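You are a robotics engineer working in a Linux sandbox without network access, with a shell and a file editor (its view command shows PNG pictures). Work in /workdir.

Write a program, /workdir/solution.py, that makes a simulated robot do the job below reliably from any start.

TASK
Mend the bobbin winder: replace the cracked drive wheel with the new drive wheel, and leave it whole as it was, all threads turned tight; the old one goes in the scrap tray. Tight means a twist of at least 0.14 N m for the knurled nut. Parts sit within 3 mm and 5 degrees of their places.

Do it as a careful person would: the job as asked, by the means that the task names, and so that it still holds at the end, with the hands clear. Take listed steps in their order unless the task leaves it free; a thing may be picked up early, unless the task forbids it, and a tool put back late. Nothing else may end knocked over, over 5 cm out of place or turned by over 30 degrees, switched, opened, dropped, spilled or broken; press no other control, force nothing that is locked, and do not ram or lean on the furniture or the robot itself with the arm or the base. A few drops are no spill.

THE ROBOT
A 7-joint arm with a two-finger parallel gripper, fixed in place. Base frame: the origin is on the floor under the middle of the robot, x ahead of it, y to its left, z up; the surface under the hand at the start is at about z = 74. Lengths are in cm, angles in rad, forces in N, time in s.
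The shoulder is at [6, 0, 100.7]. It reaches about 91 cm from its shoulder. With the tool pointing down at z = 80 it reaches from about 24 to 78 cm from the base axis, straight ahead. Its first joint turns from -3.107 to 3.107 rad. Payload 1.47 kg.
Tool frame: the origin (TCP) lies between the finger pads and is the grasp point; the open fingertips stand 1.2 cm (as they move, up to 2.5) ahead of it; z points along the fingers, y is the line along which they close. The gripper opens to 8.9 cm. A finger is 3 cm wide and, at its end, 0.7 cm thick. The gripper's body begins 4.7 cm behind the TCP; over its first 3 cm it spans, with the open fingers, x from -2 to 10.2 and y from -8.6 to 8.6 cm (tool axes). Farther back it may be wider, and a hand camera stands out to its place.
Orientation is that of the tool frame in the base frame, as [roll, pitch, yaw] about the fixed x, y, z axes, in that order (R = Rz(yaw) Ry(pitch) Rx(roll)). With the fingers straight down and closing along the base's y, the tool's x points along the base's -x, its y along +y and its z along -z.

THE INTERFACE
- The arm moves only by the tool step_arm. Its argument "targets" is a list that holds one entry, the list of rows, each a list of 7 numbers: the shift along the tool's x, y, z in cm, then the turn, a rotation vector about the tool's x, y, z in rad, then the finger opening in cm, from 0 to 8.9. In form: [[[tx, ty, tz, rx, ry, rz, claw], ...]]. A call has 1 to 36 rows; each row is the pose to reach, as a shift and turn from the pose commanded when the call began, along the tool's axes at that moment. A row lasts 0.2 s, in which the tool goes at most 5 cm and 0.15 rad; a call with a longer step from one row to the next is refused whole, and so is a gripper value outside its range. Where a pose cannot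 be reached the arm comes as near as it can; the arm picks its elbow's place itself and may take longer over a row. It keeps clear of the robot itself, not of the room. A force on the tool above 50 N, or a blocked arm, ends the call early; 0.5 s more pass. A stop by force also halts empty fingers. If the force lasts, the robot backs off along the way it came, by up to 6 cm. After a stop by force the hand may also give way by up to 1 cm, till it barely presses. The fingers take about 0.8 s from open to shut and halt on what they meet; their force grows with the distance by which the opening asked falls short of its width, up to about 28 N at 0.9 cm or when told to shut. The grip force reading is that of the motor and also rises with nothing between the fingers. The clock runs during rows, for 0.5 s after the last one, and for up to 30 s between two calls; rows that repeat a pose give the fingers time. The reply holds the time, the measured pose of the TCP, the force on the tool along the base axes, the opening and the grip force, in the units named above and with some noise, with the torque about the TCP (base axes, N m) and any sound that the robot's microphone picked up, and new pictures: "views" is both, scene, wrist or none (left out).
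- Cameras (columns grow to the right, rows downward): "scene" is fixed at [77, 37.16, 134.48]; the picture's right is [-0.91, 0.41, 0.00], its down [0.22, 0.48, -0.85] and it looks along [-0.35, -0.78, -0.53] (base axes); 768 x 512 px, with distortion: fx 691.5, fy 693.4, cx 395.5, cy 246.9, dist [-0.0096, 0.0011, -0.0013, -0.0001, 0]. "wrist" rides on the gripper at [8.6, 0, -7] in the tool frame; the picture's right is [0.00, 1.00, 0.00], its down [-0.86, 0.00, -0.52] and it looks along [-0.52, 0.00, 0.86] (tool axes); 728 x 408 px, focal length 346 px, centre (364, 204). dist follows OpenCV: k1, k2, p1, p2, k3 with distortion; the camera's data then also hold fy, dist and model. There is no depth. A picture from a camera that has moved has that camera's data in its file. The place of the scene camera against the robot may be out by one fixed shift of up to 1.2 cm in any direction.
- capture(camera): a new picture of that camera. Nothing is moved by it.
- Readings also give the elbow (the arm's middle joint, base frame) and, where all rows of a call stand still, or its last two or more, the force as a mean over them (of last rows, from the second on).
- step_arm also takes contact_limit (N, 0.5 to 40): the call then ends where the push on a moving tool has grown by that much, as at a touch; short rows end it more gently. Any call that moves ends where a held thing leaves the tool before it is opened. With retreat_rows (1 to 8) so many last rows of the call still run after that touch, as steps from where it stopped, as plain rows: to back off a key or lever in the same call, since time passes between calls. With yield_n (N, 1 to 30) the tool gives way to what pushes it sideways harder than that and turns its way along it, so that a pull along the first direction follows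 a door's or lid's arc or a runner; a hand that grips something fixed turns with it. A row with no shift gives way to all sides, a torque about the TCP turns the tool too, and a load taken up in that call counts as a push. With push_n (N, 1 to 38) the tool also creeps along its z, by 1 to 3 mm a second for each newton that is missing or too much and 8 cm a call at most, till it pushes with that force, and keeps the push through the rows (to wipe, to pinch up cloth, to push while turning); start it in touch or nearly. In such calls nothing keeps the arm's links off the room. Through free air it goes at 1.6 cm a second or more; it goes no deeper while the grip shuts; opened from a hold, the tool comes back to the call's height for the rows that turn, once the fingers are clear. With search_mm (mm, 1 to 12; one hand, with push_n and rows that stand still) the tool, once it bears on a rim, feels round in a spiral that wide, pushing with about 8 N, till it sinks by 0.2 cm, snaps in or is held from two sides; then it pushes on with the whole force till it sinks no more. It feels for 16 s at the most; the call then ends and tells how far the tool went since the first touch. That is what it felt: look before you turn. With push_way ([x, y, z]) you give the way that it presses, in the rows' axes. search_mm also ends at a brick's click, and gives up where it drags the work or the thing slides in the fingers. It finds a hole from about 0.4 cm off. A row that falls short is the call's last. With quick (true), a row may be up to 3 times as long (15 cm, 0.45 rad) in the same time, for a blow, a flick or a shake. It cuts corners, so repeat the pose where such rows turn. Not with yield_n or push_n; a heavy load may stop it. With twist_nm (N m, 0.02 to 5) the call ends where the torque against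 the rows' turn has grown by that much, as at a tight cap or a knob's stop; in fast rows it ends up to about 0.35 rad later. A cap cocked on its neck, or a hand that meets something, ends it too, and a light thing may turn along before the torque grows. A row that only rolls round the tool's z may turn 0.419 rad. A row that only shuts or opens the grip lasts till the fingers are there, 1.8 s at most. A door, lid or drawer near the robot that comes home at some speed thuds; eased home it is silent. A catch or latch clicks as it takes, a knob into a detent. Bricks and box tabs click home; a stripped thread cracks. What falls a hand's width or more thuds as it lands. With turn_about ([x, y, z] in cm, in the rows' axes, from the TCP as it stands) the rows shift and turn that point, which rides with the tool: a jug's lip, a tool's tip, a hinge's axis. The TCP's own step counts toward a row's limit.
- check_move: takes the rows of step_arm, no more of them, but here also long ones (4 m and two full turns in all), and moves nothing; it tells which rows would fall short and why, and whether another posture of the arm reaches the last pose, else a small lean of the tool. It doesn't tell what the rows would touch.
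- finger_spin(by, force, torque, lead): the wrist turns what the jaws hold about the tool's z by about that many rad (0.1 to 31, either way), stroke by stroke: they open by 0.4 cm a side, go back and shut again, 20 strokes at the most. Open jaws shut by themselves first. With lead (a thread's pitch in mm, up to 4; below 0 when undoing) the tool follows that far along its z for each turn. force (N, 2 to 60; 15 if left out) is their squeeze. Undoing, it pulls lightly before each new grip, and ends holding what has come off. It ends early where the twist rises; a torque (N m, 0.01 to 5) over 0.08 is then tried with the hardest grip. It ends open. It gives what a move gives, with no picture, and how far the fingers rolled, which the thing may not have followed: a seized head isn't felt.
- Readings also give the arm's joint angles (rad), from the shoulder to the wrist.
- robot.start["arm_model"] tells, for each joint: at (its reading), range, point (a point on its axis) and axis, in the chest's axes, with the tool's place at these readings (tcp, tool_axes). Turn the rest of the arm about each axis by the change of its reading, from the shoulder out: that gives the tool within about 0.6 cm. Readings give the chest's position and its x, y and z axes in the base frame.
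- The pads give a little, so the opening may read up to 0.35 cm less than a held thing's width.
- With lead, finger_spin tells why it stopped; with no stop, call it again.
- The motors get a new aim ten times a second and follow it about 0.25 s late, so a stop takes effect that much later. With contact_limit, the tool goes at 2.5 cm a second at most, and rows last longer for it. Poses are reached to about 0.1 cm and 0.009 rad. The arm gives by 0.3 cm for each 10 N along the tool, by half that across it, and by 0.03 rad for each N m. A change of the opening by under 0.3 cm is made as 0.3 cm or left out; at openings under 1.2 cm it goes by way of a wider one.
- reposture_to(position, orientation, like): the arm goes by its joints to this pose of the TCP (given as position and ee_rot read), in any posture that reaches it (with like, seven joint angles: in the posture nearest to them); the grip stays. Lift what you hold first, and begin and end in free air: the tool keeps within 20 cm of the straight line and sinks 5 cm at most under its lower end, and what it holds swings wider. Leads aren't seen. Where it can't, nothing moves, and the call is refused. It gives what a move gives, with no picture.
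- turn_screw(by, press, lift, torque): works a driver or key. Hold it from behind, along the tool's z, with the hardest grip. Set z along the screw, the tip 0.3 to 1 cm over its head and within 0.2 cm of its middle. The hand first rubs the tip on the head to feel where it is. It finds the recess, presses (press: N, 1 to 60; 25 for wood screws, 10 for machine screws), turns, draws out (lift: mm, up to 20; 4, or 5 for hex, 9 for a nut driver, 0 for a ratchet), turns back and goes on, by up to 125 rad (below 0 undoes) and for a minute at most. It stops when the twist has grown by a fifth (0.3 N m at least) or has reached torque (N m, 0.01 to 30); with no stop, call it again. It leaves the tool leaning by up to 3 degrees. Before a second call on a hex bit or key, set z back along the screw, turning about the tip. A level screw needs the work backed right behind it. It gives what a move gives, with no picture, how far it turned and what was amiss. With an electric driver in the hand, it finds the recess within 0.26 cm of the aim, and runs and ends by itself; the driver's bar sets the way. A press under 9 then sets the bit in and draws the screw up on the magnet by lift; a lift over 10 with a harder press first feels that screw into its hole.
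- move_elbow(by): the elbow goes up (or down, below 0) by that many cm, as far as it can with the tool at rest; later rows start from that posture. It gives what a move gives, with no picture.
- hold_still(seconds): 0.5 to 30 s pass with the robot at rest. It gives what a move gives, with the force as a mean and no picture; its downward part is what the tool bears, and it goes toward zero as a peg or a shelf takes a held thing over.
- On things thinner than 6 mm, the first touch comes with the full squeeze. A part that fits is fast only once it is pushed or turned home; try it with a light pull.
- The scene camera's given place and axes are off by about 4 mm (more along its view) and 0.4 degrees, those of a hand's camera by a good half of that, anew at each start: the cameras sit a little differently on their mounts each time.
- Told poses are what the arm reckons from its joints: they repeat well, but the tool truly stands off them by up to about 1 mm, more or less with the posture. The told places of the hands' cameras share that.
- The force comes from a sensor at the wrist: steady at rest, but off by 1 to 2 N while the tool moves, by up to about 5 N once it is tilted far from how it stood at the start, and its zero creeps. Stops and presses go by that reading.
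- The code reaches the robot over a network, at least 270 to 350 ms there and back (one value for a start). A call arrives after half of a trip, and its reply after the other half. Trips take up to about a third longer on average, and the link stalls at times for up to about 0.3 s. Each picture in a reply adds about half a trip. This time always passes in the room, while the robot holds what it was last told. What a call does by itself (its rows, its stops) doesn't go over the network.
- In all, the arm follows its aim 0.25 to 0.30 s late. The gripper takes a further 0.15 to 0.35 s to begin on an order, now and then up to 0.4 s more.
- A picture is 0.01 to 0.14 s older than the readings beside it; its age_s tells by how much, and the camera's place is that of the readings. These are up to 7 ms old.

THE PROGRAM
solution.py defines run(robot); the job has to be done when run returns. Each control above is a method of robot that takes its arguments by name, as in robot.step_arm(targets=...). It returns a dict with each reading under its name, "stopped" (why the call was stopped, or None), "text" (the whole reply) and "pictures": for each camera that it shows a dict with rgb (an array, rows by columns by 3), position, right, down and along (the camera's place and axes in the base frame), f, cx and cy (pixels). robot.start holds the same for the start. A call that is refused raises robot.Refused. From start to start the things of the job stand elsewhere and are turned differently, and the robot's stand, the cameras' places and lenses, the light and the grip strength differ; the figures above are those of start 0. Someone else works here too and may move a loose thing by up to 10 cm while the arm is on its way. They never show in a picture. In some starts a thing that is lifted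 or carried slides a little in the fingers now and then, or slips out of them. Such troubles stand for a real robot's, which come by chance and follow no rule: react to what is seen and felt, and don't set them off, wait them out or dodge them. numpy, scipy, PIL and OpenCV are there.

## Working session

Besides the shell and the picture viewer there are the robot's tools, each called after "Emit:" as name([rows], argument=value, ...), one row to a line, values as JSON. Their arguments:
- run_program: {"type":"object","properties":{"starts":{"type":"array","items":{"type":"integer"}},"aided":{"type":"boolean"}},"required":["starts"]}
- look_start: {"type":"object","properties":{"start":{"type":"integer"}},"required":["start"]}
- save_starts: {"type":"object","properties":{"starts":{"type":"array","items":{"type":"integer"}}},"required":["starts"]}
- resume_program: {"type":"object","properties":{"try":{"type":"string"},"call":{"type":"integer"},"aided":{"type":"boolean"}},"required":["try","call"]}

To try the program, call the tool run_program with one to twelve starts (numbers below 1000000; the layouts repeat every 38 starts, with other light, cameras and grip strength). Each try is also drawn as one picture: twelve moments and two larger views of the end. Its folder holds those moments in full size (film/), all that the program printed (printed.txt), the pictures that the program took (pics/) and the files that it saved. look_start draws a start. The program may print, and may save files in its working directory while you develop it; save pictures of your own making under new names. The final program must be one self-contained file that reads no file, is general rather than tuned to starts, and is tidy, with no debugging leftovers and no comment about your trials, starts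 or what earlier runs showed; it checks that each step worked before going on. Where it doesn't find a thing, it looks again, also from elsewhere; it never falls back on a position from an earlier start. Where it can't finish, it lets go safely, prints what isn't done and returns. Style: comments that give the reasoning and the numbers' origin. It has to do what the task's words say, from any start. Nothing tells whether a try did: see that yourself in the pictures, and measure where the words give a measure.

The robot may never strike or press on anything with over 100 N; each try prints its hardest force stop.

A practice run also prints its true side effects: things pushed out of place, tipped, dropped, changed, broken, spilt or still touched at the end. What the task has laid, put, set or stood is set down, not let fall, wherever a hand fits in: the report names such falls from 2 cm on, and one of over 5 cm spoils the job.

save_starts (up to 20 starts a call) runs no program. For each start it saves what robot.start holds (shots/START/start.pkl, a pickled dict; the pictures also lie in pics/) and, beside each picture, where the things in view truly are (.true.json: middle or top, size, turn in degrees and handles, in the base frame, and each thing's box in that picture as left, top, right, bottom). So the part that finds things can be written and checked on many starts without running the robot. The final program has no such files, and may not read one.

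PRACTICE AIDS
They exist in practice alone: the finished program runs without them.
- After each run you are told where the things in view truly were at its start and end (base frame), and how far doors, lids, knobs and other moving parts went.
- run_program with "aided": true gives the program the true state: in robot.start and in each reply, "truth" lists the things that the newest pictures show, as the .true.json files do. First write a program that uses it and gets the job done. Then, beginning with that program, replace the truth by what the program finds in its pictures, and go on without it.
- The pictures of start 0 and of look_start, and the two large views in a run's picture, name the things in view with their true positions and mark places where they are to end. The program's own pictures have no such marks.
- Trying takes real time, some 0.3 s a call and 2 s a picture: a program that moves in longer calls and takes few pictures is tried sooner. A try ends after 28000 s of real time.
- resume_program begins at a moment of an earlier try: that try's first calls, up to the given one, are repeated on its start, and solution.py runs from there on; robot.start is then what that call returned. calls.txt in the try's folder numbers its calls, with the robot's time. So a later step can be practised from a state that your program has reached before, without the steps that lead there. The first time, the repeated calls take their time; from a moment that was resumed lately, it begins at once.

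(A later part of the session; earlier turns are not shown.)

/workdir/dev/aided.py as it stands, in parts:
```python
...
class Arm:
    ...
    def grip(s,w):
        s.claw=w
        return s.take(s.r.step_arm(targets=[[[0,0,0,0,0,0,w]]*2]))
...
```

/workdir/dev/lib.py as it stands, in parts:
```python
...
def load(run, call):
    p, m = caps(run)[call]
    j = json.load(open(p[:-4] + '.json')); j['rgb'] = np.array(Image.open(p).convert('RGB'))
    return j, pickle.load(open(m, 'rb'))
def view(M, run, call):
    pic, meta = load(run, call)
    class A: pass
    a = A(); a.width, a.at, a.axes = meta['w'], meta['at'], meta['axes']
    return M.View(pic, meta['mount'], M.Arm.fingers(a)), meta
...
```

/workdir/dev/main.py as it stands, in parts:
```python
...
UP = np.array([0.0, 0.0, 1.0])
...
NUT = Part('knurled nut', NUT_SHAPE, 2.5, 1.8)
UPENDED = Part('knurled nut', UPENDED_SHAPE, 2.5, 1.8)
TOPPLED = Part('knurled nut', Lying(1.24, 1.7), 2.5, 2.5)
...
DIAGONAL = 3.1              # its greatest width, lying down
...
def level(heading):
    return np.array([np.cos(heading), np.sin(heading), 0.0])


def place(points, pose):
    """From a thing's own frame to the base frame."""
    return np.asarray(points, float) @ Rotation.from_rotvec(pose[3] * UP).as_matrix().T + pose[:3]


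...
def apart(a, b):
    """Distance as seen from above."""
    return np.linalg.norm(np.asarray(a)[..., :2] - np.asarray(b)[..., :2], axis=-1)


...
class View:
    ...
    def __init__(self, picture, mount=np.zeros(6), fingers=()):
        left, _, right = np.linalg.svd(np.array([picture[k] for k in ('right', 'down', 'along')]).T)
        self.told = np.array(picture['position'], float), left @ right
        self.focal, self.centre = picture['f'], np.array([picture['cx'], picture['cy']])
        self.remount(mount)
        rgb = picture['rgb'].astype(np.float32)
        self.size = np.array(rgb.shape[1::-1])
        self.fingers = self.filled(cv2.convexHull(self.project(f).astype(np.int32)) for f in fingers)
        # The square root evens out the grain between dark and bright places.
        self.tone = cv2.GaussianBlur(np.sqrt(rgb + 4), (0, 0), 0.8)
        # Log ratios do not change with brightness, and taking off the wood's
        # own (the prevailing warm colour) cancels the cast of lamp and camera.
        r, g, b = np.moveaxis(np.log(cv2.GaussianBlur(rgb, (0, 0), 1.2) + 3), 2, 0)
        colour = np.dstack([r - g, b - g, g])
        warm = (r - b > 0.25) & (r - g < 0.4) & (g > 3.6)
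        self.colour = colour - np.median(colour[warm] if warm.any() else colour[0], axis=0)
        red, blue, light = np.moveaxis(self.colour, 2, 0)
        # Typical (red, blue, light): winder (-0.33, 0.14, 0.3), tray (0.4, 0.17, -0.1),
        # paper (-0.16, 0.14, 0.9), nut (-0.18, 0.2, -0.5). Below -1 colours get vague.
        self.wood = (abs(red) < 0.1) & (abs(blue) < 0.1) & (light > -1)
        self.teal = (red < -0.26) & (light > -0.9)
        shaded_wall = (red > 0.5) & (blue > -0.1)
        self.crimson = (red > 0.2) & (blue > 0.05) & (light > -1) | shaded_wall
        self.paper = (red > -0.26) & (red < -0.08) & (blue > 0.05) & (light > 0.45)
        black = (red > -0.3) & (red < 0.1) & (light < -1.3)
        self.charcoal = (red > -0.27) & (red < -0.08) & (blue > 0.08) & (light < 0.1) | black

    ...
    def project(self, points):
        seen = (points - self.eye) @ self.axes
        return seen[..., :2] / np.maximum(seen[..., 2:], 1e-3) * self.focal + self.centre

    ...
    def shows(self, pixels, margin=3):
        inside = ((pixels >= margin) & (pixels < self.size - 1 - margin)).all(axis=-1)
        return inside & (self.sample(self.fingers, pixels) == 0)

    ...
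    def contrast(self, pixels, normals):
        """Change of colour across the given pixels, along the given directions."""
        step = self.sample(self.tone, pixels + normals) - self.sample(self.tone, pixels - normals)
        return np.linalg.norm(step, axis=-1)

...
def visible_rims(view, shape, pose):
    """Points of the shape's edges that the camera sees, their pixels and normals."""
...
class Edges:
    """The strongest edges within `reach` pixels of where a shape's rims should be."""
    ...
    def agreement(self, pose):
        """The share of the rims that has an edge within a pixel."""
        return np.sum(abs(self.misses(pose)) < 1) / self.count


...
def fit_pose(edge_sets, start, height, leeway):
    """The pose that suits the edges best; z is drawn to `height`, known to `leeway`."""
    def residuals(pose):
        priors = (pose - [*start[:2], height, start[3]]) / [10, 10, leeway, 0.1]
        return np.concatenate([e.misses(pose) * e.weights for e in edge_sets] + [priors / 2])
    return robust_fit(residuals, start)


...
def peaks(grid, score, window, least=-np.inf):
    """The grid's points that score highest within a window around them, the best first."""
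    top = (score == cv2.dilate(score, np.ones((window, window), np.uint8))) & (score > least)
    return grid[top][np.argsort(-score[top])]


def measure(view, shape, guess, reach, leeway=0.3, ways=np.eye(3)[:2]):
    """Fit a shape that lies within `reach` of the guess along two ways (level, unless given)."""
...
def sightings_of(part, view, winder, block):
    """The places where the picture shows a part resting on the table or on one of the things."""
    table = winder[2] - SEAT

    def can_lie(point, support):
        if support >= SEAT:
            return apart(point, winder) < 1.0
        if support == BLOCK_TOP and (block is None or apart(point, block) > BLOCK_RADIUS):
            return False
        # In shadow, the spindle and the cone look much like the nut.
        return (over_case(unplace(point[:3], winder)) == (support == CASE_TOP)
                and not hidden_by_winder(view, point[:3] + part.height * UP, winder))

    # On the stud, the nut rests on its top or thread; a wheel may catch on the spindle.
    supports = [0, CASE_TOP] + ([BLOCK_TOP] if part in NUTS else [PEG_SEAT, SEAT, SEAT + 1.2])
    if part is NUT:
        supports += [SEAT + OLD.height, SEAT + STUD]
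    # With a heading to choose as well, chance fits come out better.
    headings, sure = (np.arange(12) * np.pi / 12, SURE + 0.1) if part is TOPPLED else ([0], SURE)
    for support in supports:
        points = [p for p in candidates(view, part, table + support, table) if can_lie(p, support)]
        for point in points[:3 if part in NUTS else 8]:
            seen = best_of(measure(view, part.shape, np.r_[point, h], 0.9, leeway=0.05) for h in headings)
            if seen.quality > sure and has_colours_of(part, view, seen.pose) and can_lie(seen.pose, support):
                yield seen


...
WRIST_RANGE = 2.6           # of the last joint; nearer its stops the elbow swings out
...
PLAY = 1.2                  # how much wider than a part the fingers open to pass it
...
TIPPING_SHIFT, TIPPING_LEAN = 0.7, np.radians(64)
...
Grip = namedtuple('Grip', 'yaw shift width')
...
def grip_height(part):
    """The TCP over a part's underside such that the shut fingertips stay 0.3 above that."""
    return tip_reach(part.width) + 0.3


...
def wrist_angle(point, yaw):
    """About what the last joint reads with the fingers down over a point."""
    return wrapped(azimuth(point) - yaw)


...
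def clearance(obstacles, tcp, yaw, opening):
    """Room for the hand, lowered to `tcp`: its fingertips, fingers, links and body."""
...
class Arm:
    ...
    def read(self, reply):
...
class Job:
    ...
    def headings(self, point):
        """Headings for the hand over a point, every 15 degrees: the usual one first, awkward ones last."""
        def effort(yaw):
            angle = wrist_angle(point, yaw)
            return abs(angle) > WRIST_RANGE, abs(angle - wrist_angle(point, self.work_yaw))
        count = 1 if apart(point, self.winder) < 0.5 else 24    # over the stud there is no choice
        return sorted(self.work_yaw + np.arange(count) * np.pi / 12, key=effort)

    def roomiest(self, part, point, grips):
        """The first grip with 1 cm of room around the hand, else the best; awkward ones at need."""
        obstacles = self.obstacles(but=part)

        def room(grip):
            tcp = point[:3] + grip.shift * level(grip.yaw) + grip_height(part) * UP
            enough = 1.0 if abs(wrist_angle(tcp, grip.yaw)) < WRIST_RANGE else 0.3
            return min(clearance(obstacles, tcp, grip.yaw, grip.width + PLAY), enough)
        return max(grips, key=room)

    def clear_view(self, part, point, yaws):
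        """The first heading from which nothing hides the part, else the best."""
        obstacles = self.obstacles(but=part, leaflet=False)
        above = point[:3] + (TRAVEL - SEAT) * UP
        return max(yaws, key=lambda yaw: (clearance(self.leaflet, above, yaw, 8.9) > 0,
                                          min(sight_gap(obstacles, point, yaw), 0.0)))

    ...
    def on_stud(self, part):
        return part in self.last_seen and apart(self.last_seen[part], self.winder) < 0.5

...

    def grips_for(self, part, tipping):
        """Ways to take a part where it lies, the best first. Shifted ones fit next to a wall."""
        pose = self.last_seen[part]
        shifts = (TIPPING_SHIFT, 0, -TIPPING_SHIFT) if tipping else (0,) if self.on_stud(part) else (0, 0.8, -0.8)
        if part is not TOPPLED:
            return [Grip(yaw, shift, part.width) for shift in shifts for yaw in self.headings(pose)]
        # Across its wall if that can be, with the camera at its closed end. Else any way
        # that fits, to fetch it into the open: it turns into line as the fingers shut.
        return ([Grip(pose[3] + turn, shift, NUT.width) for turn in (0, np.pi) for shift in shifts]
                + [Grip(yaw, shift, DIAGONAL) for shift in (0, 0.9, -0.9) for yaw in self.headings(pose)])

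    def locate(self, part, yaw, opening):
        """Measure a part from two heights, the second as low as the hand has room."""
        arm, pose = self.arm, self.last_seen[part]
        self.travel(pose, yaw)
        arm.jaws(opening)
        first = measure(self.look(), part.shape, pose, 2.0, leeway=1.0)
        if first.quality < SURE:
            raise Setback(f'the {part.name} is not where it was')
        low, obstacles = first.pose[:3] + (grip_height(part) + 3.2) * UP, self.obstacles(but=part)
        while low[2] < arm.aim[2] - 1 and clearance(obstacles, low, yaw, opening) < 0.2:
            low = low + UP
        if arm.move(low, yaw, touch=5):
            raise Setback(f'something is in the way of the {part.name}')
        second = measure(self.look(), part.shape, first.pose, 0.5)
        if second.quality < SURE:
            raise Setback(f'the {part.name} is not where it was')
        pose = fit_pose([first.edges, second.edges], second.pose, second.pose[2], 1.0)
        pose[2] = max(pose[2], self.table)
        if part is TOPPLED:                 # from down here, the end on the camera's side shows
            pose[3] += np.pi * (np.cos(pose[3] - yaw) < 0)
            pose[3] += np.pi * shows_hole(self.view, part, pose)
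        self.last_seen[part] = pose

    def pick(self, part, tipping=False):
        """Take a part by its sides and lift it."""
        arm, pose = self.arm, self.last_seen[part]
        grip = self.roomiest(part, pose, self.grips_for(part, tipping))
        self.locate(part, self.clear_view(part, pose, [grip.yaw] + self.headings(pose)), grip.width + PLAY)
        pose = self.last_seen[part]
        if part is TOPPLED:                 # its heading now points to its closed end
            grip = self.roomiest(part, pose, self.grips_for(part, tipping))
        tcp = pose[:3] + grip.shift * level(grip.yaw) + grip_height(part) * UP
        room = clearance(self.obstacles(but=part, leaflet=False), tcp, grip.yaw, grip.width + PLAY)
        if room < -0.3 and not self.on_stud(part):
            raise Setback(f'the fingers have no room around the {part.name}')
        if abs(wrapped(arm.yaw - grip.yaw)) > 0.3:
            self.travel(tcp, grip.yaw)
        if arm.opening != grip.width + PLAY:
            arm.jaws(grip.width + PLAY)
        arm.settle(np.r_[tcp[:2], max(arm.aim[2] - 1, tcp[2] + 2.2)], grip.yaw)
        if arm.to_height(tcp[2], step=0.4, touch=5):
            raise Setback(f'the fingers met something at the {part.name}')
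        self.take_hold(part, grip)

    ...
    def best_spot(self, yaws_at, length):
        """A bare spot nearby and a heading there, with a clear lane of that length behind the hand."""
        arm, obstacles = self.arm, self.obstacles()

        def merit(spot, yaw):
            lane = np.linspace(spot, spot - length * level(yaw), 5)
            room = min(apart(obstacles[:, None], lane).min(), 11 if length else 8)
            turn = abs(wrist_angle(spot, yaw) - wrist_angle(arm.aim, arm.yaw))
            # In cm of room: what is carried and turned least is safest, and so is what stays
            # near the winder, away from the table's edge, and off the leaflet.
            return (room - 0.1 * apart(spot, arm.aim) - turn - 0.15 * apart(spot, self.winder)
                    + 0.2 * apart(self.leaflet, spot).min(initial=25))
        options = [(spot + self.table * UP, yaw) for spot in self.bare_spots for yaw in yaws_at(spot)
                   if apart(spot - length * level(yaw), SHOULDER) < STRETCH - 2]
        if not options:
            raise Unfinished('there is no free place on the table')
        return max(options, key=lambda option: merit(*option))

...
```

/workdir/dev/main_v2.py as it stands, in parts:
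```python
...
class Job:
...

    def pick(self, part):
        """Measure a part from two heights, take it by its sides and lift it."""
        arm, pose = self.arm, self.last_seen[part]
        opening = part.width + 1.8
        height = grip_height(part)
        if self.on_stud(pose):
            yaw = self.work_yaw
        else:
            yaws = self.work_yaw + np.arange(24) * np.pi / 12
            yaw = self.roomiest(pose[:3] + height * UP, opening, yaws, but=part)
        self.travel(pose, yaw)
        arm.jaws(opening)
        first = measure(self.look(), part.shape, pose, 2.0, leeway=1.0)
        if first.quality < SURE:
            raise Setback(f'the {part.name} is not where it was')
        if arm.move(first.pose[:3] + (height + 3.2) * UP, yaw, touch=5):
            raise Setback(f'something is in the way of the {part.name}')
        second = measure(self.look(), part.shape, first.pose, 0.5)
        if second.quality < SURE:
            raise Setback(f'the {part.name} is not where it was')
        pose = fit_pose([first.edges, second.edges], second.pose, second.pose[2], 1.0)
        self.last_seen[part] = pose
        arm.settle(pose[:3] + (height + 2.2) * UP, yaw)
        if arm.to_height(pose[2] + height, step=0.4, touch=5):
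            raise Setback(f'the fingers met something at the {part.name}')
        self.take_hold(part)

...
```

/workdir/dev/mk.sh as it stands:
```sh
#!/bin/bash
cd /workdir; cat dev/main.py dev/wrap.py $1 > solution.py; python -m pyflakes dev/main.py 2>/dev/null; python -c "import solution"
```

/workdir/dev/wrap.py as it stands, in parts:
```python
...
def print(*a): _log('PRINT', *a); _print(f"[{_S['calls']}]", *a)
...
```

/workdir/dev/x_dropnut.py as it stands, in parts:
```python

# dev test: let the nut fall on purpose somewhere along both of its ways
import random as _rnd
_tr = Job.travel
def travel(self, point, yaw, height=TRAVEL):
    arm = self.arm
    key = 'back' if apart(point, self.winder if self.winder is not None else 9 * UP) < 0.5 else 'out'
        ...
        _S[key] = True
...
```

```bash
cd /workdir && python - <<'E'
s=open('dev/main.py').read()
def rep(a,b):
    global s
    assert s.count(a)==1,(s.count(a),a)
    s=s.replace(a,b)
rep("black = (red > -0.3) & (red < 0.1) & (light < -1.3)","black = (red > -0.3) & (red < 0.1) & (blue > 0) & (light < -1.3)")

old=s[s.index("    def roomiest(self"):s.index("    def clear_view(self")]
rep(old,'''    def roomiest(self, part, point, *choices):
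        """The first grip with 1 cm of room around the hand, else the best; awkward ones at need.

        A later list of grips is turned to only if none of the earlier ones fits at all.
        """
        obstacles = self.obstacles(but=part)

        def room(grip):
            tcp = point[:3] + grip.shift * level(grip.yaw) + grip_height(part) * UP
            enough = 1.0 if abs(wrist_angle(tcp, grip.yaw)) < WRIST_RANGE else 0.3
            return min(clearance(obstacles, tcp, grip.yaw, grip.width + PLAY), enough)
        return max((max(grips, key=room) for grips in choices), key=lambda grip: min(room(grip), 0.4))

''')
old=s[s.index("    def grips_for(self"):s.index("    def locate(self")]
rep(old,'''    def choose_grip(self, part):
        """The best way to take a part where it lies. Shifted grips fit next to a wall."""
        pose = self.last_seen[part]

        def grips(yaws, shifts, width=part.width):
            return [Grip(yaw, shift, width) for shift in shifts for yaw in yaws]

        # A lying nut is taken across its wall, best with the camera at its closed end.
        yaws = [pose[3], pose[3] + np.pi] if part is TOPPLED else self.headings(pose)
        choices = [grips(yaws, [0] if self.on_stud(part) else [0, 0.8, -0.8])]
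        if part in (UPENDED, TOPPLED):
            choices.insert(0, grips(yaws, [TIPPING_SHIFT]))
        if part is TOPPLED:                 # any way that fits: it turns into line as the fingers shut
            choices.append(grips(self.headings(pose), [0, 0.9, -0.9], DIAGONAL))
        return self.roomiest(part, pose, *choices)

''')
rep("def pick(self, part, tipping=False):","def pick(self, part):")
s=s.replace("self.roomiest(part, pose, self.grips_for(part, tipping))","self.choose_grip(part)")
rep('''            if part is NUT:
                return self.pick(NUT)
            self.pick(part, tipping=True)
''','''            self.pick(part)
            if part is NUT:
                return
''')
rep('''            room = min(apart(obstacles[:, None], lane).min(), 11 if length else 8)
''','''            room = min((apart(obstacles[:, None], lane) - girth[:, None]).min(), 11 if length else 8)
''')
rep('''        arm, obstacles = self.arm, self.obstacles()

        def merit''','''        arm, obstacles = self.arm, self.obstacles()
        # What is tall enough to meet the hand's body has to be that much farther off.
        girth = 7.0 * (obstacles[:, 2] > self.table + 6.8)

        def merit''')
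open('dev/main.py','w').write(s)
E
grep -n "grips_for\|tipping" dev/main.py; dev/mk.sh dev/x_dropnut.py && echo ok
```

```text
ok
```

```bash
cd /workdir && python - <<'E'
s=open('dev/main.py').read()
def rep(a,b):
    global s
    assert s.count(a)==1,(s.count(a),a)
    s=s.replace(a,b)
rep('''        # What is tall enough to meet the hand's body has to be that much farther off.
        girth = 7.0 * (obstacles[:, 2] > self.table + 6.8)
''','''        # The hand's body reaches 8.6 to its sides and 13.4 to its corners. Upright, it
        # passes over whatever is lower than 7.
        wanted = 11 if length else np.where(obstacles[:, 2:] > self.table + 6.8, 15, 8)
''')
rep('''            room = min((apart(obstacles[:, None], lane) - girth[:, None]).min(), 11 if length else 8)
''','''            room = (apart(obstacles[:, None], lane) - wanted).min(initial=0)
''')
open('dev/main.py','w').write(s)
E
dev/mk.sh dev/x_dropnut.py && echo ok
```

```text
ok
```

Emit:
run_program(starts=[136,141,140,147,148,149,150,151,152,153], aided=true)

```text
start 136: the program ran to its end; ended at 706 s after 244 calls; force stops 0; side effects: none; picture: runs/023_start136/film.png
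truly, at the start (base frame, cm): new drive wheel middle [54.2, -20.8, 76.8], turned -27.0 degrees; knurled nut middle [49.9, -35.7, 82.5], turned -135.0 degrees; cracked drive wheel middle [49.9, -35.7, 80.9], turned -135.0 degrees; winder scrap top [30.6, -52.1, 74.4], turned -146.0 degrees; peg block middle [54.2, -20.8, 75.3], turned -117.0 degrees; bobbin winder middle [46.3, -39.2, 79.0], turned -135.0 degrees
truly, at the end (base frame, cm): new drive wheel middle [49.9, -35.7, 80.9], turned -28.0 degrees; knurled nut middle [49.9, -35.7, 82.5], turned -106.0 degrees; cracked drive wheel middle [30.6, -52.2, 75.1], turned -135.0 degrees; winder scrap top [30.6, -52.1, 74.4], turned -146.0 degrees; bobbin winder middle [46.3, -39.2, 79.0], turned -135.0 degrees; peg block middle [54.2, -20.8, 75.3], turned -117.0 degrees; leaflet middle [56.2, -64.1, 87.3], turned -122.0 degrees; scrap tray middle [30.6, -52.1, 75.5], turned -146.0 degrees
[52] Setback: the knurled nut slipped out of the fingers.
[166] Setback: the knurled nut slipped out of the fingers.
[193] Setback: the knurled nut slipped out of the fingers.
[244] The new wheel is on, the nut is tight and the cracked wheel is in the scrap tray.

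start 141: the program ran to its end; ended at 698 s after 250 calls; force stops 0; side effects: none; picture: runs/023_start141/film.png
truly, at the start (base frame, cm): new drive wheel middle [51.2, -24.6, 76.8], turned -46.0 degrees; knurled nut middle [53.4, -39.2, 82.5], turned -135.0 degrees; cracked drive wheel middle [53.4, -39.2, 80.9], turned -135.0 degrees; winder scrap top [35.5, -52.8, 74.4], turned -130.0 degrees; peg block middle [51.2, -24.6, 75.3], turned -136.0 degrees; bobbin winder middle [49.9, -42.8, 79.0], turned -135.0 degrees
truly, at the end (base frame, cm): new drive wheel middle [53.3, -39.2, 80.9], turned -50.0 degrees; knurled nut middle [53.3, -39.2, 82.5], turned -166.0 degrees; cracked drive wheel middle [35.5, -52.8, 75.1], turned -135.0 degrees; winder scrap top [35.5, -52.8, 74.4], turned -130.0 degrees; bobbin winder middle [49.8, -42.7, 79.0], turned -135.0 degrees; peg block middle [51.1, -24.5, 75.3], turned -136.0 degrees; scrap tray middle [35.5, -52.8, 75.5], turned -130.0 degrees; leaflet middle [58.3, -69.9, 87.3], turned -118.0 degrees
[58] Setback: the knurled nut slipped out of the fingers.
[140] Setback: the knurled nut slipped out of the fingers.
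[166] Setback: the knurled nut slipped out of the fingers.
[250] The new wheel is on, the nut is tight and the cracked wheel is in the scrap tray.

start 140: the program ran to its end; ended at 737 s after 246 calls; force stops 0; side effects: none; picture: runs/023_start140/film.png
truly, at the start (base frame, cm): new drive wheel middle [66.3, -24.9, 76.8], turned -21.0 degrees; knurled nut middle [60.5, -39.2, 82.5], turned -135.0 degrees; cracked drive wheel middle [60.5, -39.2, 80.9], turned -135.0 degrees; winder scrap top [40.2, -54.4, 74.4], turned -130.0 degrees
truly, at the end (base frame, cm): new drive wheel middle [60.5, -39.2, 80.9], turned -21.0 degrees; knurled nut middle [60.5, -39.2, 82.5], turned 147.0 degrees; cracked drive wheel middle [40.2, -54.6, 75.1], turned -135.0 degrees; winder scrap top [40.2, -54.4, 74.4], turned -130.0 degrees; bobbin winder middle [57.0, -42.8, 79.0], turned -135.0 degrees; peg block middle [66.4, -25.0, 75.3], turned -110.0 degrees; leaflet middle [65.4, -63.0, 87.3], turned -138.0 degrees; scrap tray middle [40.2, -54.4, 75.5], turned -130.0 degrees
[56] Setback: the knurled nut slipped out of the fingers.
[192] Setback: the knurled nut slipped out of the fingers.
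[246] The new wheel is on, the nut is tight and the cracked wheel is in the scrap tray.

start 147: the program ran to its end; ended at 743 s after 259 calls; force stops 0; side effects: none; picture: runs/023_start147/film.png
truly, at the start (base frame, cm): new drive wheel middle [48.3, -24.4, 76.8], turned -33.0 degrees; knurled nut middle [46.3, -39.2, 82.5], turned -135.0 degrees; cracked drive wheel middle [46.3, -39.2, 80.9], turned -135.0 degrees; winder scrap top [23.6, -52.8, 74.4], turned -163.0 degrees; bobbin winder middle [42.8, -42.8, 79.0], turned -135.0 degrees; peg block middle [48.3, -24.4, 75.3], turned -123.0 degrees; scrap tray middle [23.6, -52.8, 75.5], turned -163.0 degrees
truly, at the end (base frame, cm): new drive wheel middle [46.3, -39.2, 80.9], turned -33.0 degrees; knurled nut middle [46.3, -39.2, 82.5], turned -139.0 degrees; cracked drive wheel middle [23.6, -52.8, 75.1], turned -135.0 degrees; winder scrap top [23.6, -52.8, 74.4], turned -163.0 degrees; bobbin winder middle [42.8, -42.7, 79.0], turned -135.0 degrees; peg block middle [48.3, -24.4, 75.3], turned -123.0 degrees; scrap tray middle [23.6, -52.8, 75.5], turned -163.0 degrees; leaflet middle [65.2, -65.9, 87.3], turned -127.0 degrees
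[46] Setback: the knurled nut slipped out of the fingers.
[182] Setback: the knurled nut slipped out of the fingers.
[259] The new wheel is on, the nut is tight and the cracked wheel is in the scrap tray.

start 148: the program ran to its end; ended at 621 s after 191 calls; force stops 0; side effects: none; picture: runs/023_start148/film.png
truly, at the start (base frame, cm): new drive wheel middle [72.0, -27.3, 76.8], turned -29.0 degrees; knurled nut middle [60.5, -32.1, 82.5], turned -135.0 degrees; cracked drive wheel middle [60.5, -32.1, 80.9], turned -135.0 degrees; winder scrap top [42.6, -48.4, 74.4], turned -152.0 degrees
truly, at the end (base frame, cm): new drive wheel middle [60.5, -32.1, 80.9], turned 137.0 degrees; knurled nut middle [60.5, -32.1, 82.5], turned 8.0 degrees; cracked drive wheel middle [42.7, -48.5, 75.1], turned -135.0 degrees; winder scrap top [42.6, -48.4, 74.4], turned -152.0 degrees; bobbin winder middle [56.9, -35.7, 79.0], turned -135.0 degrees; peg block middle [72.0, -27.3, 75.3], turned -119.0 degrees; leaflet middle [73.9, -57.4, 87.3], turned -114.0 degrees; scrap tray middle [42.6, -48.4, 75.5], turned -152.0 degrees
[54] Setback: the knurled nut slipped out of the fingers.
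[138] Setback: the knurled nut slipped out of the fingers.
[191] The new wheel is on, the nut is tight and the cracked wheel is in the scrap tray.

start 149: the program ran to its end; ended at 609 s after 193 calls; force stops 0; side effects: none; picture: runs/023_start149/film.png
truly, at the start (base frame, cm): new drive wheel middle [69.9, -19.1, 76.8], turned -69.0 degrees; knurled nut middle [56.9, -28.6, 82.5], turned -135.0 degrees; cracked drive wheel middle [56.9, -28.6, 80.9], turned -135.0 degrees; winder scrap top [33.8, -41.2, 74.4], turned -138.0 degrees; scrap tray middle [33.8, -41.2, 75.5], turned -138.0 degrees; bobbin winder middle [53.4, -32.2, 79.0], turned -135.0 degrees
truly, at the end (base frame, cm): new drive wheel middle [56.9, -28.6, 80.9], turned -68.0 degrees; knurled nut middle [56.9, -28.6, 82.5], turned -165.0 degrees; cracked drive wheel middle [33.8, -41.2, 75.1], turned -135.0 degrees; winder scrap top [33.8, -41.2, 74.4], turned -138.0 degrees; bobbin winder middle [53.4, -32.1, 79.0], turned -135.0 degrees; peg block middle [69.9, -19.0, 75.3], turned -159.0 degrees; leaflet middle [63.2, -56.5, 87.3], turned -129.0 degrees; scrap tray middle [33.8, -41.2, 75.5], turned -138.0 degrees
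[53] Setback: the knurled nut slipped out of the fingers.
[143] Setback: the knurled nut slipped out of the fingers.
[193] The new wheel is on, the nut is tight and the cracked wheel is in the scrap tray.

start 150: the program ran to its end; ended at 815 s after 301 calls; force stops 0; side effects: none; picture: runs/023_start150/film.png
truly, at the start (base frame, cm): new drive wheel middle [65.6, -24.9, 76.8], turned -54.0 degrees; knurled nut middle [56.9, -35.7, 82.5], turned -135.0 degrees; cracked drive wheel middle [56.9, -35.7, 80.9], turned -135.0 degrees; winder scrap top [34.4, -51.8, 74.4], turned -127.0 degrees; scrap tray middle [34.4, -51.8, 75.5], turned -127.0 degrees; bobbin winder middle [53.4, -39.2, 79.0], turned -135.0 degrees
truly, at the end (base frame, cm): new drive wheel middle [56.9, -35.7, 80.9], turned -54.0 degrees; knurled nut middle [56.9, -35.7, 82.5], turned -67.0 degrees; cracked drive wheel middle [34.4, -52.0, 75.1], turned -135.0 degrees; winder scrap top [34.4, -51.8, 74.4], turned -127.0 degrees; bobbin winder middle [53.4, -39.2, 79.0], turned -135.0 degrees; peg block middle [65.6, -24.9, 75.3], turned -144.0 degrees; leaflet middle [62.7, -64.6, 87.3], turned -138.0 degrees; scrap tray middle [34.4, -51.8, 75.5], turned -127.0 degrees
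[47] Setback: the knurled nut slipped out of the fingers.
[65] Setback: the cracked drive wheel is not where it was.
[195] Setback: the knurled nut slipped out of the fingers.
[301] The new wheel is on, the nut is tight and the cracked wheel is in the scrap tray.

start 151: the program ran to its end; ended at 891 s after 328 calls; force stops 0; side effects: none; picture: runs/023_start151/film.png
truly, at the start (base frame, cm): new drive wheel middle [44.0, -23.0, 76.8], turned -34.0 degrees; knurled nut middle [49.9, -35.7, 82.5], turned -135.0 degrees; cracked drive wheel middle [49.9, -35.7, 80.9], turned -135.0 degrees; winder scrap top [27.2, -50.6, 74.4], turned -139.0 degrees; peg block middle [44.0, -23.0, 75.3], turned -124.0 degrees; bobbin winder middle [46.3, -39.2, 79.0], turned -135.0 degrees
truly, at the end (base frame, cm): new drive wheel middle [49.9, -35.7, 80.9], turned -33.0 degrees; knurled nut middle [49.8, -35.7, 82.5], turned -149.0 degrees; cracked drive wheel middle [27.0, -50.6, 75.1], turned -135.0 degrees; winder scrap top [27.2, -50.6, 74.4], turned -139.0 degrees; bobbin winder middle [46.3, -39.2, 79.0], turned -135.0 degrees; peg block middle [43.9, -22.9, 75.3], turned -124.0 degrees; leaflet middle [67.4, -62.1, 87.3], turned -123.0 degrees; scrap tray middle [27.2, -50.6, 75.5], turned -139.0 degrees
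[46] Setback: the knurled nut slipped out of the fingers.
[178] Setback: the knurled nut slipped out of the fingers.
[203] Setback: the knurled nut slipped out of the fingers.
[230] Setback: the knurled nut slipped out of the fingers.
[246] Setback: the knurled nut is not where it was.
[275] Setback: the knurled nut slipped out of the fingers.
[328] The new wheel is on, the nut is tight and the cracked wheel is in the scrap tray.

start 152: the program ran to its end; ended at 616 s after 196 calls; force stops 0; side effects: none; picture: runs/023_start152/film.png
truly, at the start (base frame, cm): new drive wheel middle [51.2, -13.1, 76.8], turned -73.0 degrees; knurled nut middle [49.9, -28.6, 82.5], turned -135.0 degrees; cracked drive wheel middle [49.9, -28.6, 80.9], turned -135.0 degrees; winder scrap top [32.4, -44.8, 74.4], turned -132.0 degrees; bobbin winder middle [46.3, -32.2, 79.0], turned -135.0 degrees; scrap tray middle [32.4, -44.8, 75.5], turned -132.0 degrees; peg block middle [51.2, -13.1, 75.3], turned -163.0 degrees
truly, at the end (base frame, cm): new drive wheel middle [49.8, -28.6, 80.9], turned -72.0 degrees; knurled nut middle [49.8, -28.6, 82.5], turned 11.0 degrees; cracked drive wheel middle [32.4, -44.8, 75.1], turned -135.0 degrees; winder scrap top [32.4, -44.8, 74.4], turned -132.0 degrees; bobbin winder middle [46.3, -32.1, 79.0], turned -135.0 degrees; peg block middle [51.3, -13.1, 75.3], turned -163.0 degrees; leaflet middle [72.1, -46.2, 87.3], turned -150.0 degrees; scrap tray middle [32.4, -44.8, 75.5], turned -132.0 degrees
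[52] Setback: the knurled nut slipped out of the fingers.
[139] Setback: the knurled nut slipped out of the fingers.
[196] The new wheel is on, the nut is tight and the cracked wheel is in the scrap tray.

start 153: the program ran to its end; ended at 954 s after 374 calls; force stops 0; side effects: none; picture: runs/023_start153/film.png
truly, at the start (base frame, cm): new drive wheel middle [63.9, -22.9, 76.8], turned -53.0 degrees; knurled nut middle [60.5, -39.2, 82.5], turned -135.0 degrees; cracked drive wheel middle [60.5, -39.2, 80.9], turned -135.0 degrees; winder scrap top [42.3, -59.9, 74.4], turned -110.0 degrees; peg block middle [63.9, -22.9, 75.3], turned -143.0 degrees
truly, at the end (base frame, cm): new drive wheel middle [60.4, -39.2, 80.9], turned -53.0 degrees; knurled nut middle [60.4, -39.2, 82.5], turned 153.0 degrees; cracked drive wheel middle [42.4, -60.0, 75.1], turned -135.0 degrees; winder scrap top [42.3, -59.9, 74.4], turned -110.0 degrees; bobbin winder middle [56.9, -42.7, 79.0], turned -135.0 degrees; peg block middle [63.9, -23.0, 75.3], turned -143.0 degrees; leaflet middle [80.6, -55.0, 87.3], turned -129.0 degrees; scrap tray middle [42.3, -59.9, 75.5], turned -110.0 degrees
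[52] Setback: the knurled nut slipped out of the fingers.
[161] Setback: the knurled nut slipped out of the fingers.
[215] Setback: the knurled nut slipped out of the fingers.
[231] Setback: the knurled nut is not where it was.
[324] Setback: the knurled nut sits askew in the fingers.
[374] The new wheel is on, the nut is tight and the cracked wheel is in the scrap tray.
```

```bash
cd /workdir && awk '$1>=55 && $1<=80' runs/023_start150/log.txt | cut -c1-200 | head -50; echo; awk '$1>=222 && $1<=240' runs/023_start153/log.txt | cut -c1-200 | head -30; echo;  awk '$1>=310 && $1<=335' runs/023_start153/log.txt | cut -c1-200 | head -40; echo; awk '$1>=236 && $1<=256' runs/023_start151/log.txt | cut -c1-200 | head -30; grep -l MOVED runs/02[23]*/log.txt
```

```text
 56  239.5     sightings knurled   true [ 41.  -43.5  74. ] tilt 180
 56  239.5     sightings upended [ 41.18 -43.42  74.06   0.  ] q0.75   true [ 41.  -43.5  74. ] tilt 180
 56  239.5     sightings toppled   true [ 41.   -43.5   73.65] tilt 180
 56  239.5   find = upended   true [ 41.  -43.5  74. ] tilt 180
 56  239.5 retry scrap_old_wheel
 56  239.5   find cracked
 56  239.5     clear_view = 3.93
 59  244.3     sightings cracked [ 57.1  -35.6   80.29   0.  ] q0.95   true [ 56.9 -35.7  80.2] tilt 0
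 59  244.3   find = cracked   true [ 56.9 -35.7  80.2] tilt 0
 59  244.3   pick cracked
 59  244.3     roomiest = grip(225,0,4.4)
 59  244.3     clear_view = 3.93
 59  244.3     locate cracked 3.93 5.60
 63  250.3       measure wheel = [ 57.05 -35.59  80.27   0.  ] q0.93
 65  253.1       measure wheel = [ 57.37 -35.19  80.24  -0.  ] q0.29
 65  253.1   PRINT Setback: the cracked drive wheel is not where it was.
 65  253.1   free_hand
 66  254.9   find cracked
 66  254.9     clear_view = 3.93
 70  259.0     sightings cracked [ 57.07 -35.59  80.26  -0.  ] q0.95   true [ 56.9 -35.7  80.2] tilt 0
 70  259.0   find = cracked   true [ 56.9 -35.7  80.2] tilt 0
 70  259.0   pick cracked
 70  259.0     roomiest = grip(225,0,4.4)
 70  259.0     clear_view = 3.93
 70  259.0     locate cracked 3.93 5.60
 74  264.8       measure wheel = [ 57.07 -35.58  80.31  -0.  ] q0.93
 76  267.5       measure wheel = [ 57.06 -35.57  80.28  -0.  ] q0.88

224  547.7       sightings knurled   true [ 48.7 -34.5  74. ] tilt 180
224  547.7       sightings upended [ 48.81 -34.32  74.11  -0.  ] q0.92   true [ 48.7 -34.5  74. ] tilt 180
224  547.7     find = upended   true [ 48.7 -34.5  74. ] tilt 180
224  547.7     pick upended
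224  547.7       roomiest = grip(540,0.7,2.5)
224  547.7       clear_view = 9.43
224  547.7       locate upended 9.43 3.70
229  554.7         measure shape = [ 48.64 -34.38  74.53  -0.  ] q0.90
231  559.6         measure shape = [ 48.6  -33.82  74.53  -0.  ] q0.05
231  559.6   PRINT Setback: the knurled nut is not where it was.
231  559.6   free_hand
232  561.8   fetch_nut
232  561.8     find knurled upended toppled
232  561.8       clear_view = 3.93
237  568.0       sightings knurled   true [ 48.7 -34.5  74. ] tilt 180
237  568.0       sightings upended   true [ 48.7 -34.5  74. ] tilt 180
237  568.0       sightings toppled   true [ 48.7  -34.5   73.65] tilt 180
237  568.0       overview [ 48.81 -34.32  74.11  -0.  ]
239  574.2         > reposture_to [34.76, -33.86, 110.03] w 8.87 F [0.1, -0.2, 0.0] Tz 0.0 
240  574.2       case_in = [ 56.67 -42.32  79.06   0.79]
240  574.2       sightings knurled   true [ 48.7 -34.5  74. ] tilt 180
240  574.2       sightings upended [ 47.53 -40.59  74.05  -0.  ] q0.99   true [ 48.7 -34.5  74. ] tilt 180
240  574.2       clear_view = 3.93

313  710.1   line_up WITH_WHEEL
313  710.1     sight_winder WITH_WHEEL
316  714.3       measure WITH_WHEEL = [ 60.5  -39.09  80.25   3.93] q0.89
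316  714.3     measure nut = [ 60.49 -39.09  85.38  -1.89] q0.65
316  714.3     in_hand = [ 60.49 -39.09  85.38]   true [ 60.5 -39.1  85.3] tilt 6
318  716.2     measure nut = [ 59.7  -39.89  83.15  -2.35] q0.69
318  716.2     in_hand = [ 59.7  -39.89  83.15]   true [ 60.5 -39.2  83.3] tilt 6
320  718.0     measure nut = [ 60.77 -38.79  84.59  -2.38] q0.61
320  718.0     in_hand = [ 60.77 -38.79  84.59]   true [ 61.2 -38.4  83.5] tilt 6
322  719.8     measure nut = [ 61.08 -38.66  82.5   -1.95] q0.69
322  719.8     in_hand = [ 61.08 -38.66  82.5 ]   true [ 61.  -38.7  82.4] tilt 7
324  721.8     measure nut = [ 59.99 -39.53  84.27  -1.82] q0.52
324  721.8   PRINT Setback: the knurled nut sits askew in the fingers.
324  721.8   free_hand
324  721.8     park
324  721.8       roomiest = grip(225,0,2.5)
326  726.2       set_down 74.06
328  730.3         > step_arm [46.47, -27.55, 77.91] w 2.48 F [-0.3, 0.0, 0.6] Tz -0.01 stopped in row 6: touch by as much as was asked; the commanded pose now lies on the ro
330  733.8   fetch_nut
330  733.8     find knurled upended toppled
330  733.8       clear_view = 3.93
334  738.2       sightings knurled [ 46.51 -27.54  74.17  -0.  ] q1.00   true [ 46.4 -27.6  74. ] tilt 0
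334  738.2     find = knurled   true [ 46.4 -27.6  74. ] tilt 0
334  738.2     pick knurled
334  738.2       roomiest = grip(225,0,2.5)
334  738.2       clear_view = 3.93
334  738.2       locate knurled 3.93 3.70

240  580.2       sightings knurled   true [ 36.4 -18.1  74. ] tilt 180
240  580.2       sightings upended [ 36.32 -18.09  74.06   0.  ] q0.95   true [ 36.4 -18.1  74. ] tilt 180
240  580.2     find = upended   true [ 36.4 -18.1  74. ] tilt 180
240  580.2     pick upended
240  580.2       roomiest = grip(225,0.7,2.5)
240  580.2       clear_view = 3.93
240  580.2       locate upended 3.93 3.70
244  586.0         measure shape = [ 36.31 -18.13  74.21   0.  ] q0.97
246  591.1         measure shape = [ 36.65 -18.65  74.21   0.  ] q0.02
246  591.1   PRINT Setback: the knurled nut is not where it was.
246  591.1   free_hand
247  593.3   fetch_nut
247  593.3     find knurled upended toppled
247  593.3       clear_view = 3.93
251  597.9       sightings knurled   true [ 27.5 -22.   74. ] tilt 180
251  597.9       sightings upended   true [ 27.5 -22.   74. ] tilt 180
251  597.9       sightings toppled   true [ 27.5  -22.    73.65] tilt 180
251  597.9       overview [ 36.32 -18.09  74.06   0.  ]
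253  604.0         > reposture_to [22.38, -19.57, 110.04] w 8.84 F [0.1, 0.0, -0.1] Tz -0.02 
254  604.0       case_in = [ 45.28 -38.25  79.03   0.77]
254  604.0       sightings knurled   true [ 27.5 -22.   74. ] tilt 180
254  604.0       sightings upended [ 27.6  -22.05  74.04  -0.  ] q0.95   true [ 27.5 -22.   74. ] tilt 180
254  604.0       clear_view = 3.93
```

```bash
cd /workdir && python - <<'E'
import sys; sys.path.insert(0,'dev'); import lib, main as M, numpy as np, z3
from PIL import Image
for c in (65,76):
    p,m=lib.load('023_start150',c); print({k:v for k,v in p.items() if k!='rgb'}, m['at'])
a=[lib.load('023_start150',c)[0]['rgb'] for c in (65,76)]
Image.fromarray(np.hstack(a)).save('/tmp/a.png')
E
sed -n 60,78p runs/023_start150/joints.txt | cut -c1-150
```

```text
{'position': [51.04, -41.62, 93.08], 'right': [-0.7086, 0.7056, 0.004], 'down': [0.6057, 0.6053, 0.5165], 'along': [0.3621, 0.3684, -0.8564], 'f': 345.8, 'cx': 364.0, 'cy': 204.0, 'age_s': 0.078} [ 57.01 -35.56  86.03]
{'position': [51.06, -41.53, 93.13], 'right': [-0.7087, 0.7055, 0.0036], 'down': [0.6055, 0.6056, 0.5163], 'along': [0.362, 0.3681, -0.8565], 'f': 345.8, 'cx': 364.0, 'cy': 204.0, 'age_s': 0.103} [ 57.04 -35.48  86.08]
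73 step_arm [57.0, -35.53, 88.98] yaw 225 J [-0.61  0.59  0.01  1.45 -0.    1.11  1.75] elbow [22.89, -11.8, 122.22]
75 step_arm [57.04, -35.48, 86.08] yaw 225 J [-0.64  0.62  0.04  1.49 -0.03  1.04  1.76] elbow [23.22, -12.51, 121.48]
77 step_arm [56.99, -35.48, 85.14] yaw 225 J [-0.64  0.63  0.04  1.5  -0.02  1.02  1.76] elbow [23.4, -12.6, 121.29]
78 step_arm [57.1, -35.54, 85.14] yaw 225 J [-0.64  0.63  0.04  1.5  -0.02  1.01  1.76] elbow [23.3, -12.6, 121.41]
79 step_arm [57.15, -35.54, 82.87] yaw 225 J [-0.63  0.66  0.03  1.52 -0.02  0.96  1.76] elbow [23.89, -12.89, 120.68]
80 step_arm [57.12, -35.54, 82.88] yaw 225 J [-0.63  0.66  0.03  1.52 -0.02  0.96  1.76] elbow [23.89, -12.89, 120.68]
81 step_arm [57.14, -35.57, 85.72] yaw 225 J [-0.63  0.62  0.03  1.49 -0.02  1.03  1.76] elbow [23.3, -12.4, 121.51]
82 step_arm [57.04, -35.54, 92.03] yaw 225 J [-0.62  0.56  0.02  1.41 -0.01  1.18  1.75] elbow [22.31, -11.61, 122.79]
83 step_arm [34.12, -51.63, 91.9] yaw 225 J [-1.    0.44 -0.09  1.6   0.04  1.11  1.25] elbow [14.9, -14.6, 125.01]
85 step_arm [34.52, -51.82, 91.97] yaw 225 J [-0.99  0.45 -0.09  1.58  0.04  1.11  1.26] elbow [15.11, -14.81, 124.9]
86 step_arm [34.53, -51.88, 78.44] yaw 225 J [-1.01  0.63 -0.07  1.71  0.06  0.81  1.25] elbow [17.1, -18.4, 121.3]
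87 step_arm [34.55, -51.91, 77.08] yaw 225 J [-1.01  0.66 -0.07  1.71  0.06  0.78  1.25] elbow [17.4, -18.89, 120.7]
88 step_arm [34.55, -51.91, 77.08] yaw 225 J [-1.01  0.66 -0.07  1.71  0.06  0.78  1.25] elbow [17.4, -18.89, 120.7]
89 step_arm [34.51, -51.84, 89.07] yaw 225 J [-0.99  0.48 -0.1   1.62  0.06  1.04  1.25] elbow [15.5, -15.41, 124.3]
90 step_arm [34.5, -51.84, 90.02] yaw 225 J [-0.98  0.47 -0.1   1.61  0.05  1.06  1.25] elbow [15.4, -15.21, 124.51]
91 step_arm [34.57, -51.97, 90.01] yaw 225 J [-0.98  0.47 -0.1   1.6   0.06  1.07  1.25] elbow [15.48, -15.29, 124.4]
92 step_arm [34.57, -51.97, 90.02] yaw 225 J [-0.98  0.47 -0.1   1.6   0.06  1.07  1.25] elbow [15.48, -15.29, 124.4]
94 step_arm [65.23, -24.72, 90.1] yaw 225 J [-0.43  0.65  0.05  1.31 -0.04  1.18  1.98] elbow [26.1, -9.01, 120.78]
95 step_arm [65.23, -24.67, 90.1] yaw 225 J [-0.43  0.65  0.06  1.31 -0.04  1.18  1.98] elbow [26.0, -9.01, 120.79]
```

View /tmp/a.png

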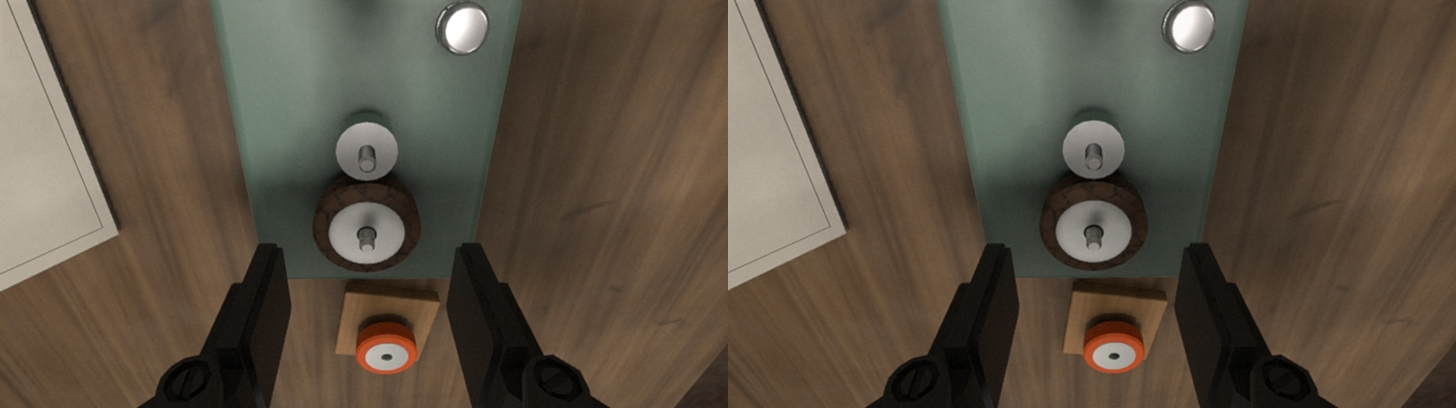

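```bash
cd /workdir && python - <<'E'
import sys; sys.path.insert(0,'dev'); import lib, main as M, numpy as np, cv2
np.set_printoptions(precision=2,suppress=True,linewidth=200)
for c,g in ((65,[57.05,-35.59,80.27,0]),(76,[57.07,-35.58,80.31,0])):
    v,m=lib.view(M,'023_start150',c); guess=np.array(g,float); shape=M.WHEEL_SHAPE; reach=0.5
    s=M.measure(v,shape,guess,reach); print(s.pose,s.quality)
    points,_,normals=M.visible_rims(v,shape,guess)
    pixel=np.linalg.norm(v.eye-guess[:3])/v.focal; step=max(pixel,.05); run=np.arange(-reach,reach+step,step)
    shifts=np.dstack(np.meshgrid(run,run))@np.eye(3)[:2]
    px=v.project(M.place(points,guess)+shifts[:,:,None])
    fits=(np.sqrt(v.contrast(px,normals))*v.shows(px)).mean(-1)
    print(fits.dtype,fits.shape,fits.max(),np.unravel_index(fits.argmax(),fits.shape)); print(M.peaks(shifts,fits,5)[:5])
    print(fits[7:14,7:14])
E
```

```text
[ 57.37 -35.18  80.23  -0.  ] 0.3088235294117647
float32 (21, 21) 1.7996435 (np.int64(10), np.int64(10))
[[-0.   -0.    0.  ]
 [ 0.3   0.4   0.  ]
 [ 0.45 -0.45  0.  ]
 [-0.5   0.4   0.  ]
 [ 0.5  -0.    0.  ]]
[[0.9  0.98 1.03 1.05 1.   0.91 0.83]
 [0.94 1.12 1.3  1.32 1.2  1.02 0.88]
 [1.   1.28 1.58 1.66 1.49 1.19 0.96]
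 [1.02 1.3  1.66 1.8  1.65 1.3  0.99]
 [0.97 1.18 1.47 1.65 1.56 1.25 0.96]
 [0.91 1.03 1.2  1.32 1.28 1.08 0.91]
 [0.84 0.92 0.99 1.04 0.99 0.91 0.85]]
[ 57.06 -35.57  80.28  -0.  ] 0.8823529411764706
float32 (21, 21) 1.7518101 (np.int64(10), np.int64(10))
[[-0.   -0.    0.  ]
 [ 0.3   0.35  0.  ]
 [ 0.4  -0.5   0.  ]
 [ 0.45  0.05  0.  ]
 [-0.4  -0.4   0.  ]]
[[0.95 1.03 1.09 1.06 0.98 0.88 0.82]
 [1.04 1.25 1.39 1.33 1.14 0.97 0.85]
 [1.11 1.44 1.68 1.64 1.36 1.05 0.89]
 [1.09 1.44 1.72 1.75 1.48 1.11 0.88]
 [1.02 1.26 1.51 1.57 1.37 1.05 0.85]
 [0.93 1.05 1.19 1.23 1.11 0.93 0.83]
 [0.84 0.91 0.98 0.96 0.91 0.86 0.8 ]]
```

```bash
cd /workdir && python - <<'E'
import sys; sys.path.insert(0,'dev'); import lib, main as M, numpy as np, cv2
np.set_printoptions(precision=3,suppress=True,linewidth=200)
v,m=lib.view(M,'023_start150',65); guess=np.array([57.05,-35.59,80.27,0]); shape=M.WHEEL_SHAPE
pixel=np.linalg.norm(v.eye-guess[:3])/v.focal
start=pose=guess
for slack in (0.14,0.1,0.07):
    e=M.Edges(v,shape,pose,max(1.5,round(slack/pixel))); print(len(e.points),e.count,e.agreement(pose)); pose=M.fit_pose([e],pose,start[2],0.3); print(pose,e.agreement(pose))
run=np.arange(-.5,.55,.05); print(repr(run[10]))
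sh=np.array([run[10],run[10],0,0]); start=pose=guess+sh; print(repr(pose))
orig=M.least_squares
def ls(*a,**k):
    r=orig(*a,**k); print(r.status,r.nfev,r.cost,r.x); return r
M.least_squares=ls
s=M.measure(v,shape,guess,0.5)
E
```

```text
125 136 0.8676470588235294
[ 56.79  -35.862  80.777   0.3  ] 0.9044117647058824
76 136 0.058823529411764705
[ 56.443 -36.223  81.455  -0.147] 0.5147058823529411
14 136 0.0661764705882353
[ 56.556 -36.1    81.176  -0.147] 0.08823529411764706
np.float64(-1.1102230246251565e-16)
array([ 57.05, -35.59,  80.27,   0.  ])
2 29 3.539873556843806 [ 56.79  -35.862  80.777   0.3  ]
2 27 6.143645464837126 [ 56.443 -36.223  81.455  -0.147]
2 7 1.1035392878884849 [ 56.556 -36.1    81.176  -0.147]
2 5 26.712826901308542 [ 57.333 -35.204  80.282  -0.001]
2 5 11.12764296323018 [ 57.364 -35.181  80.233  -0.001]
2 4 10.958567661257263 [ 57.366 -35.178  80.229  -0.001]
2 4 20.424008562473915 [ 57.499 -36.05   80.268   0.   ]
2 4 9.209698670160812 [ 57.49  -36.053  80.263  -0.   ]
2 4 9.019216333489629 [ 57.486 -36.057  80.262  -0.   ]
2 4 20.52115680120235 [ 56.538 -35.205  80.275  -0.   ]
2 5 7.873301974835115 [ 56.507 -35.248  80.333  -0.   ]
2 5 7.304272350279872 [ 56.485 -35.272  80.364   0.   ]
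```

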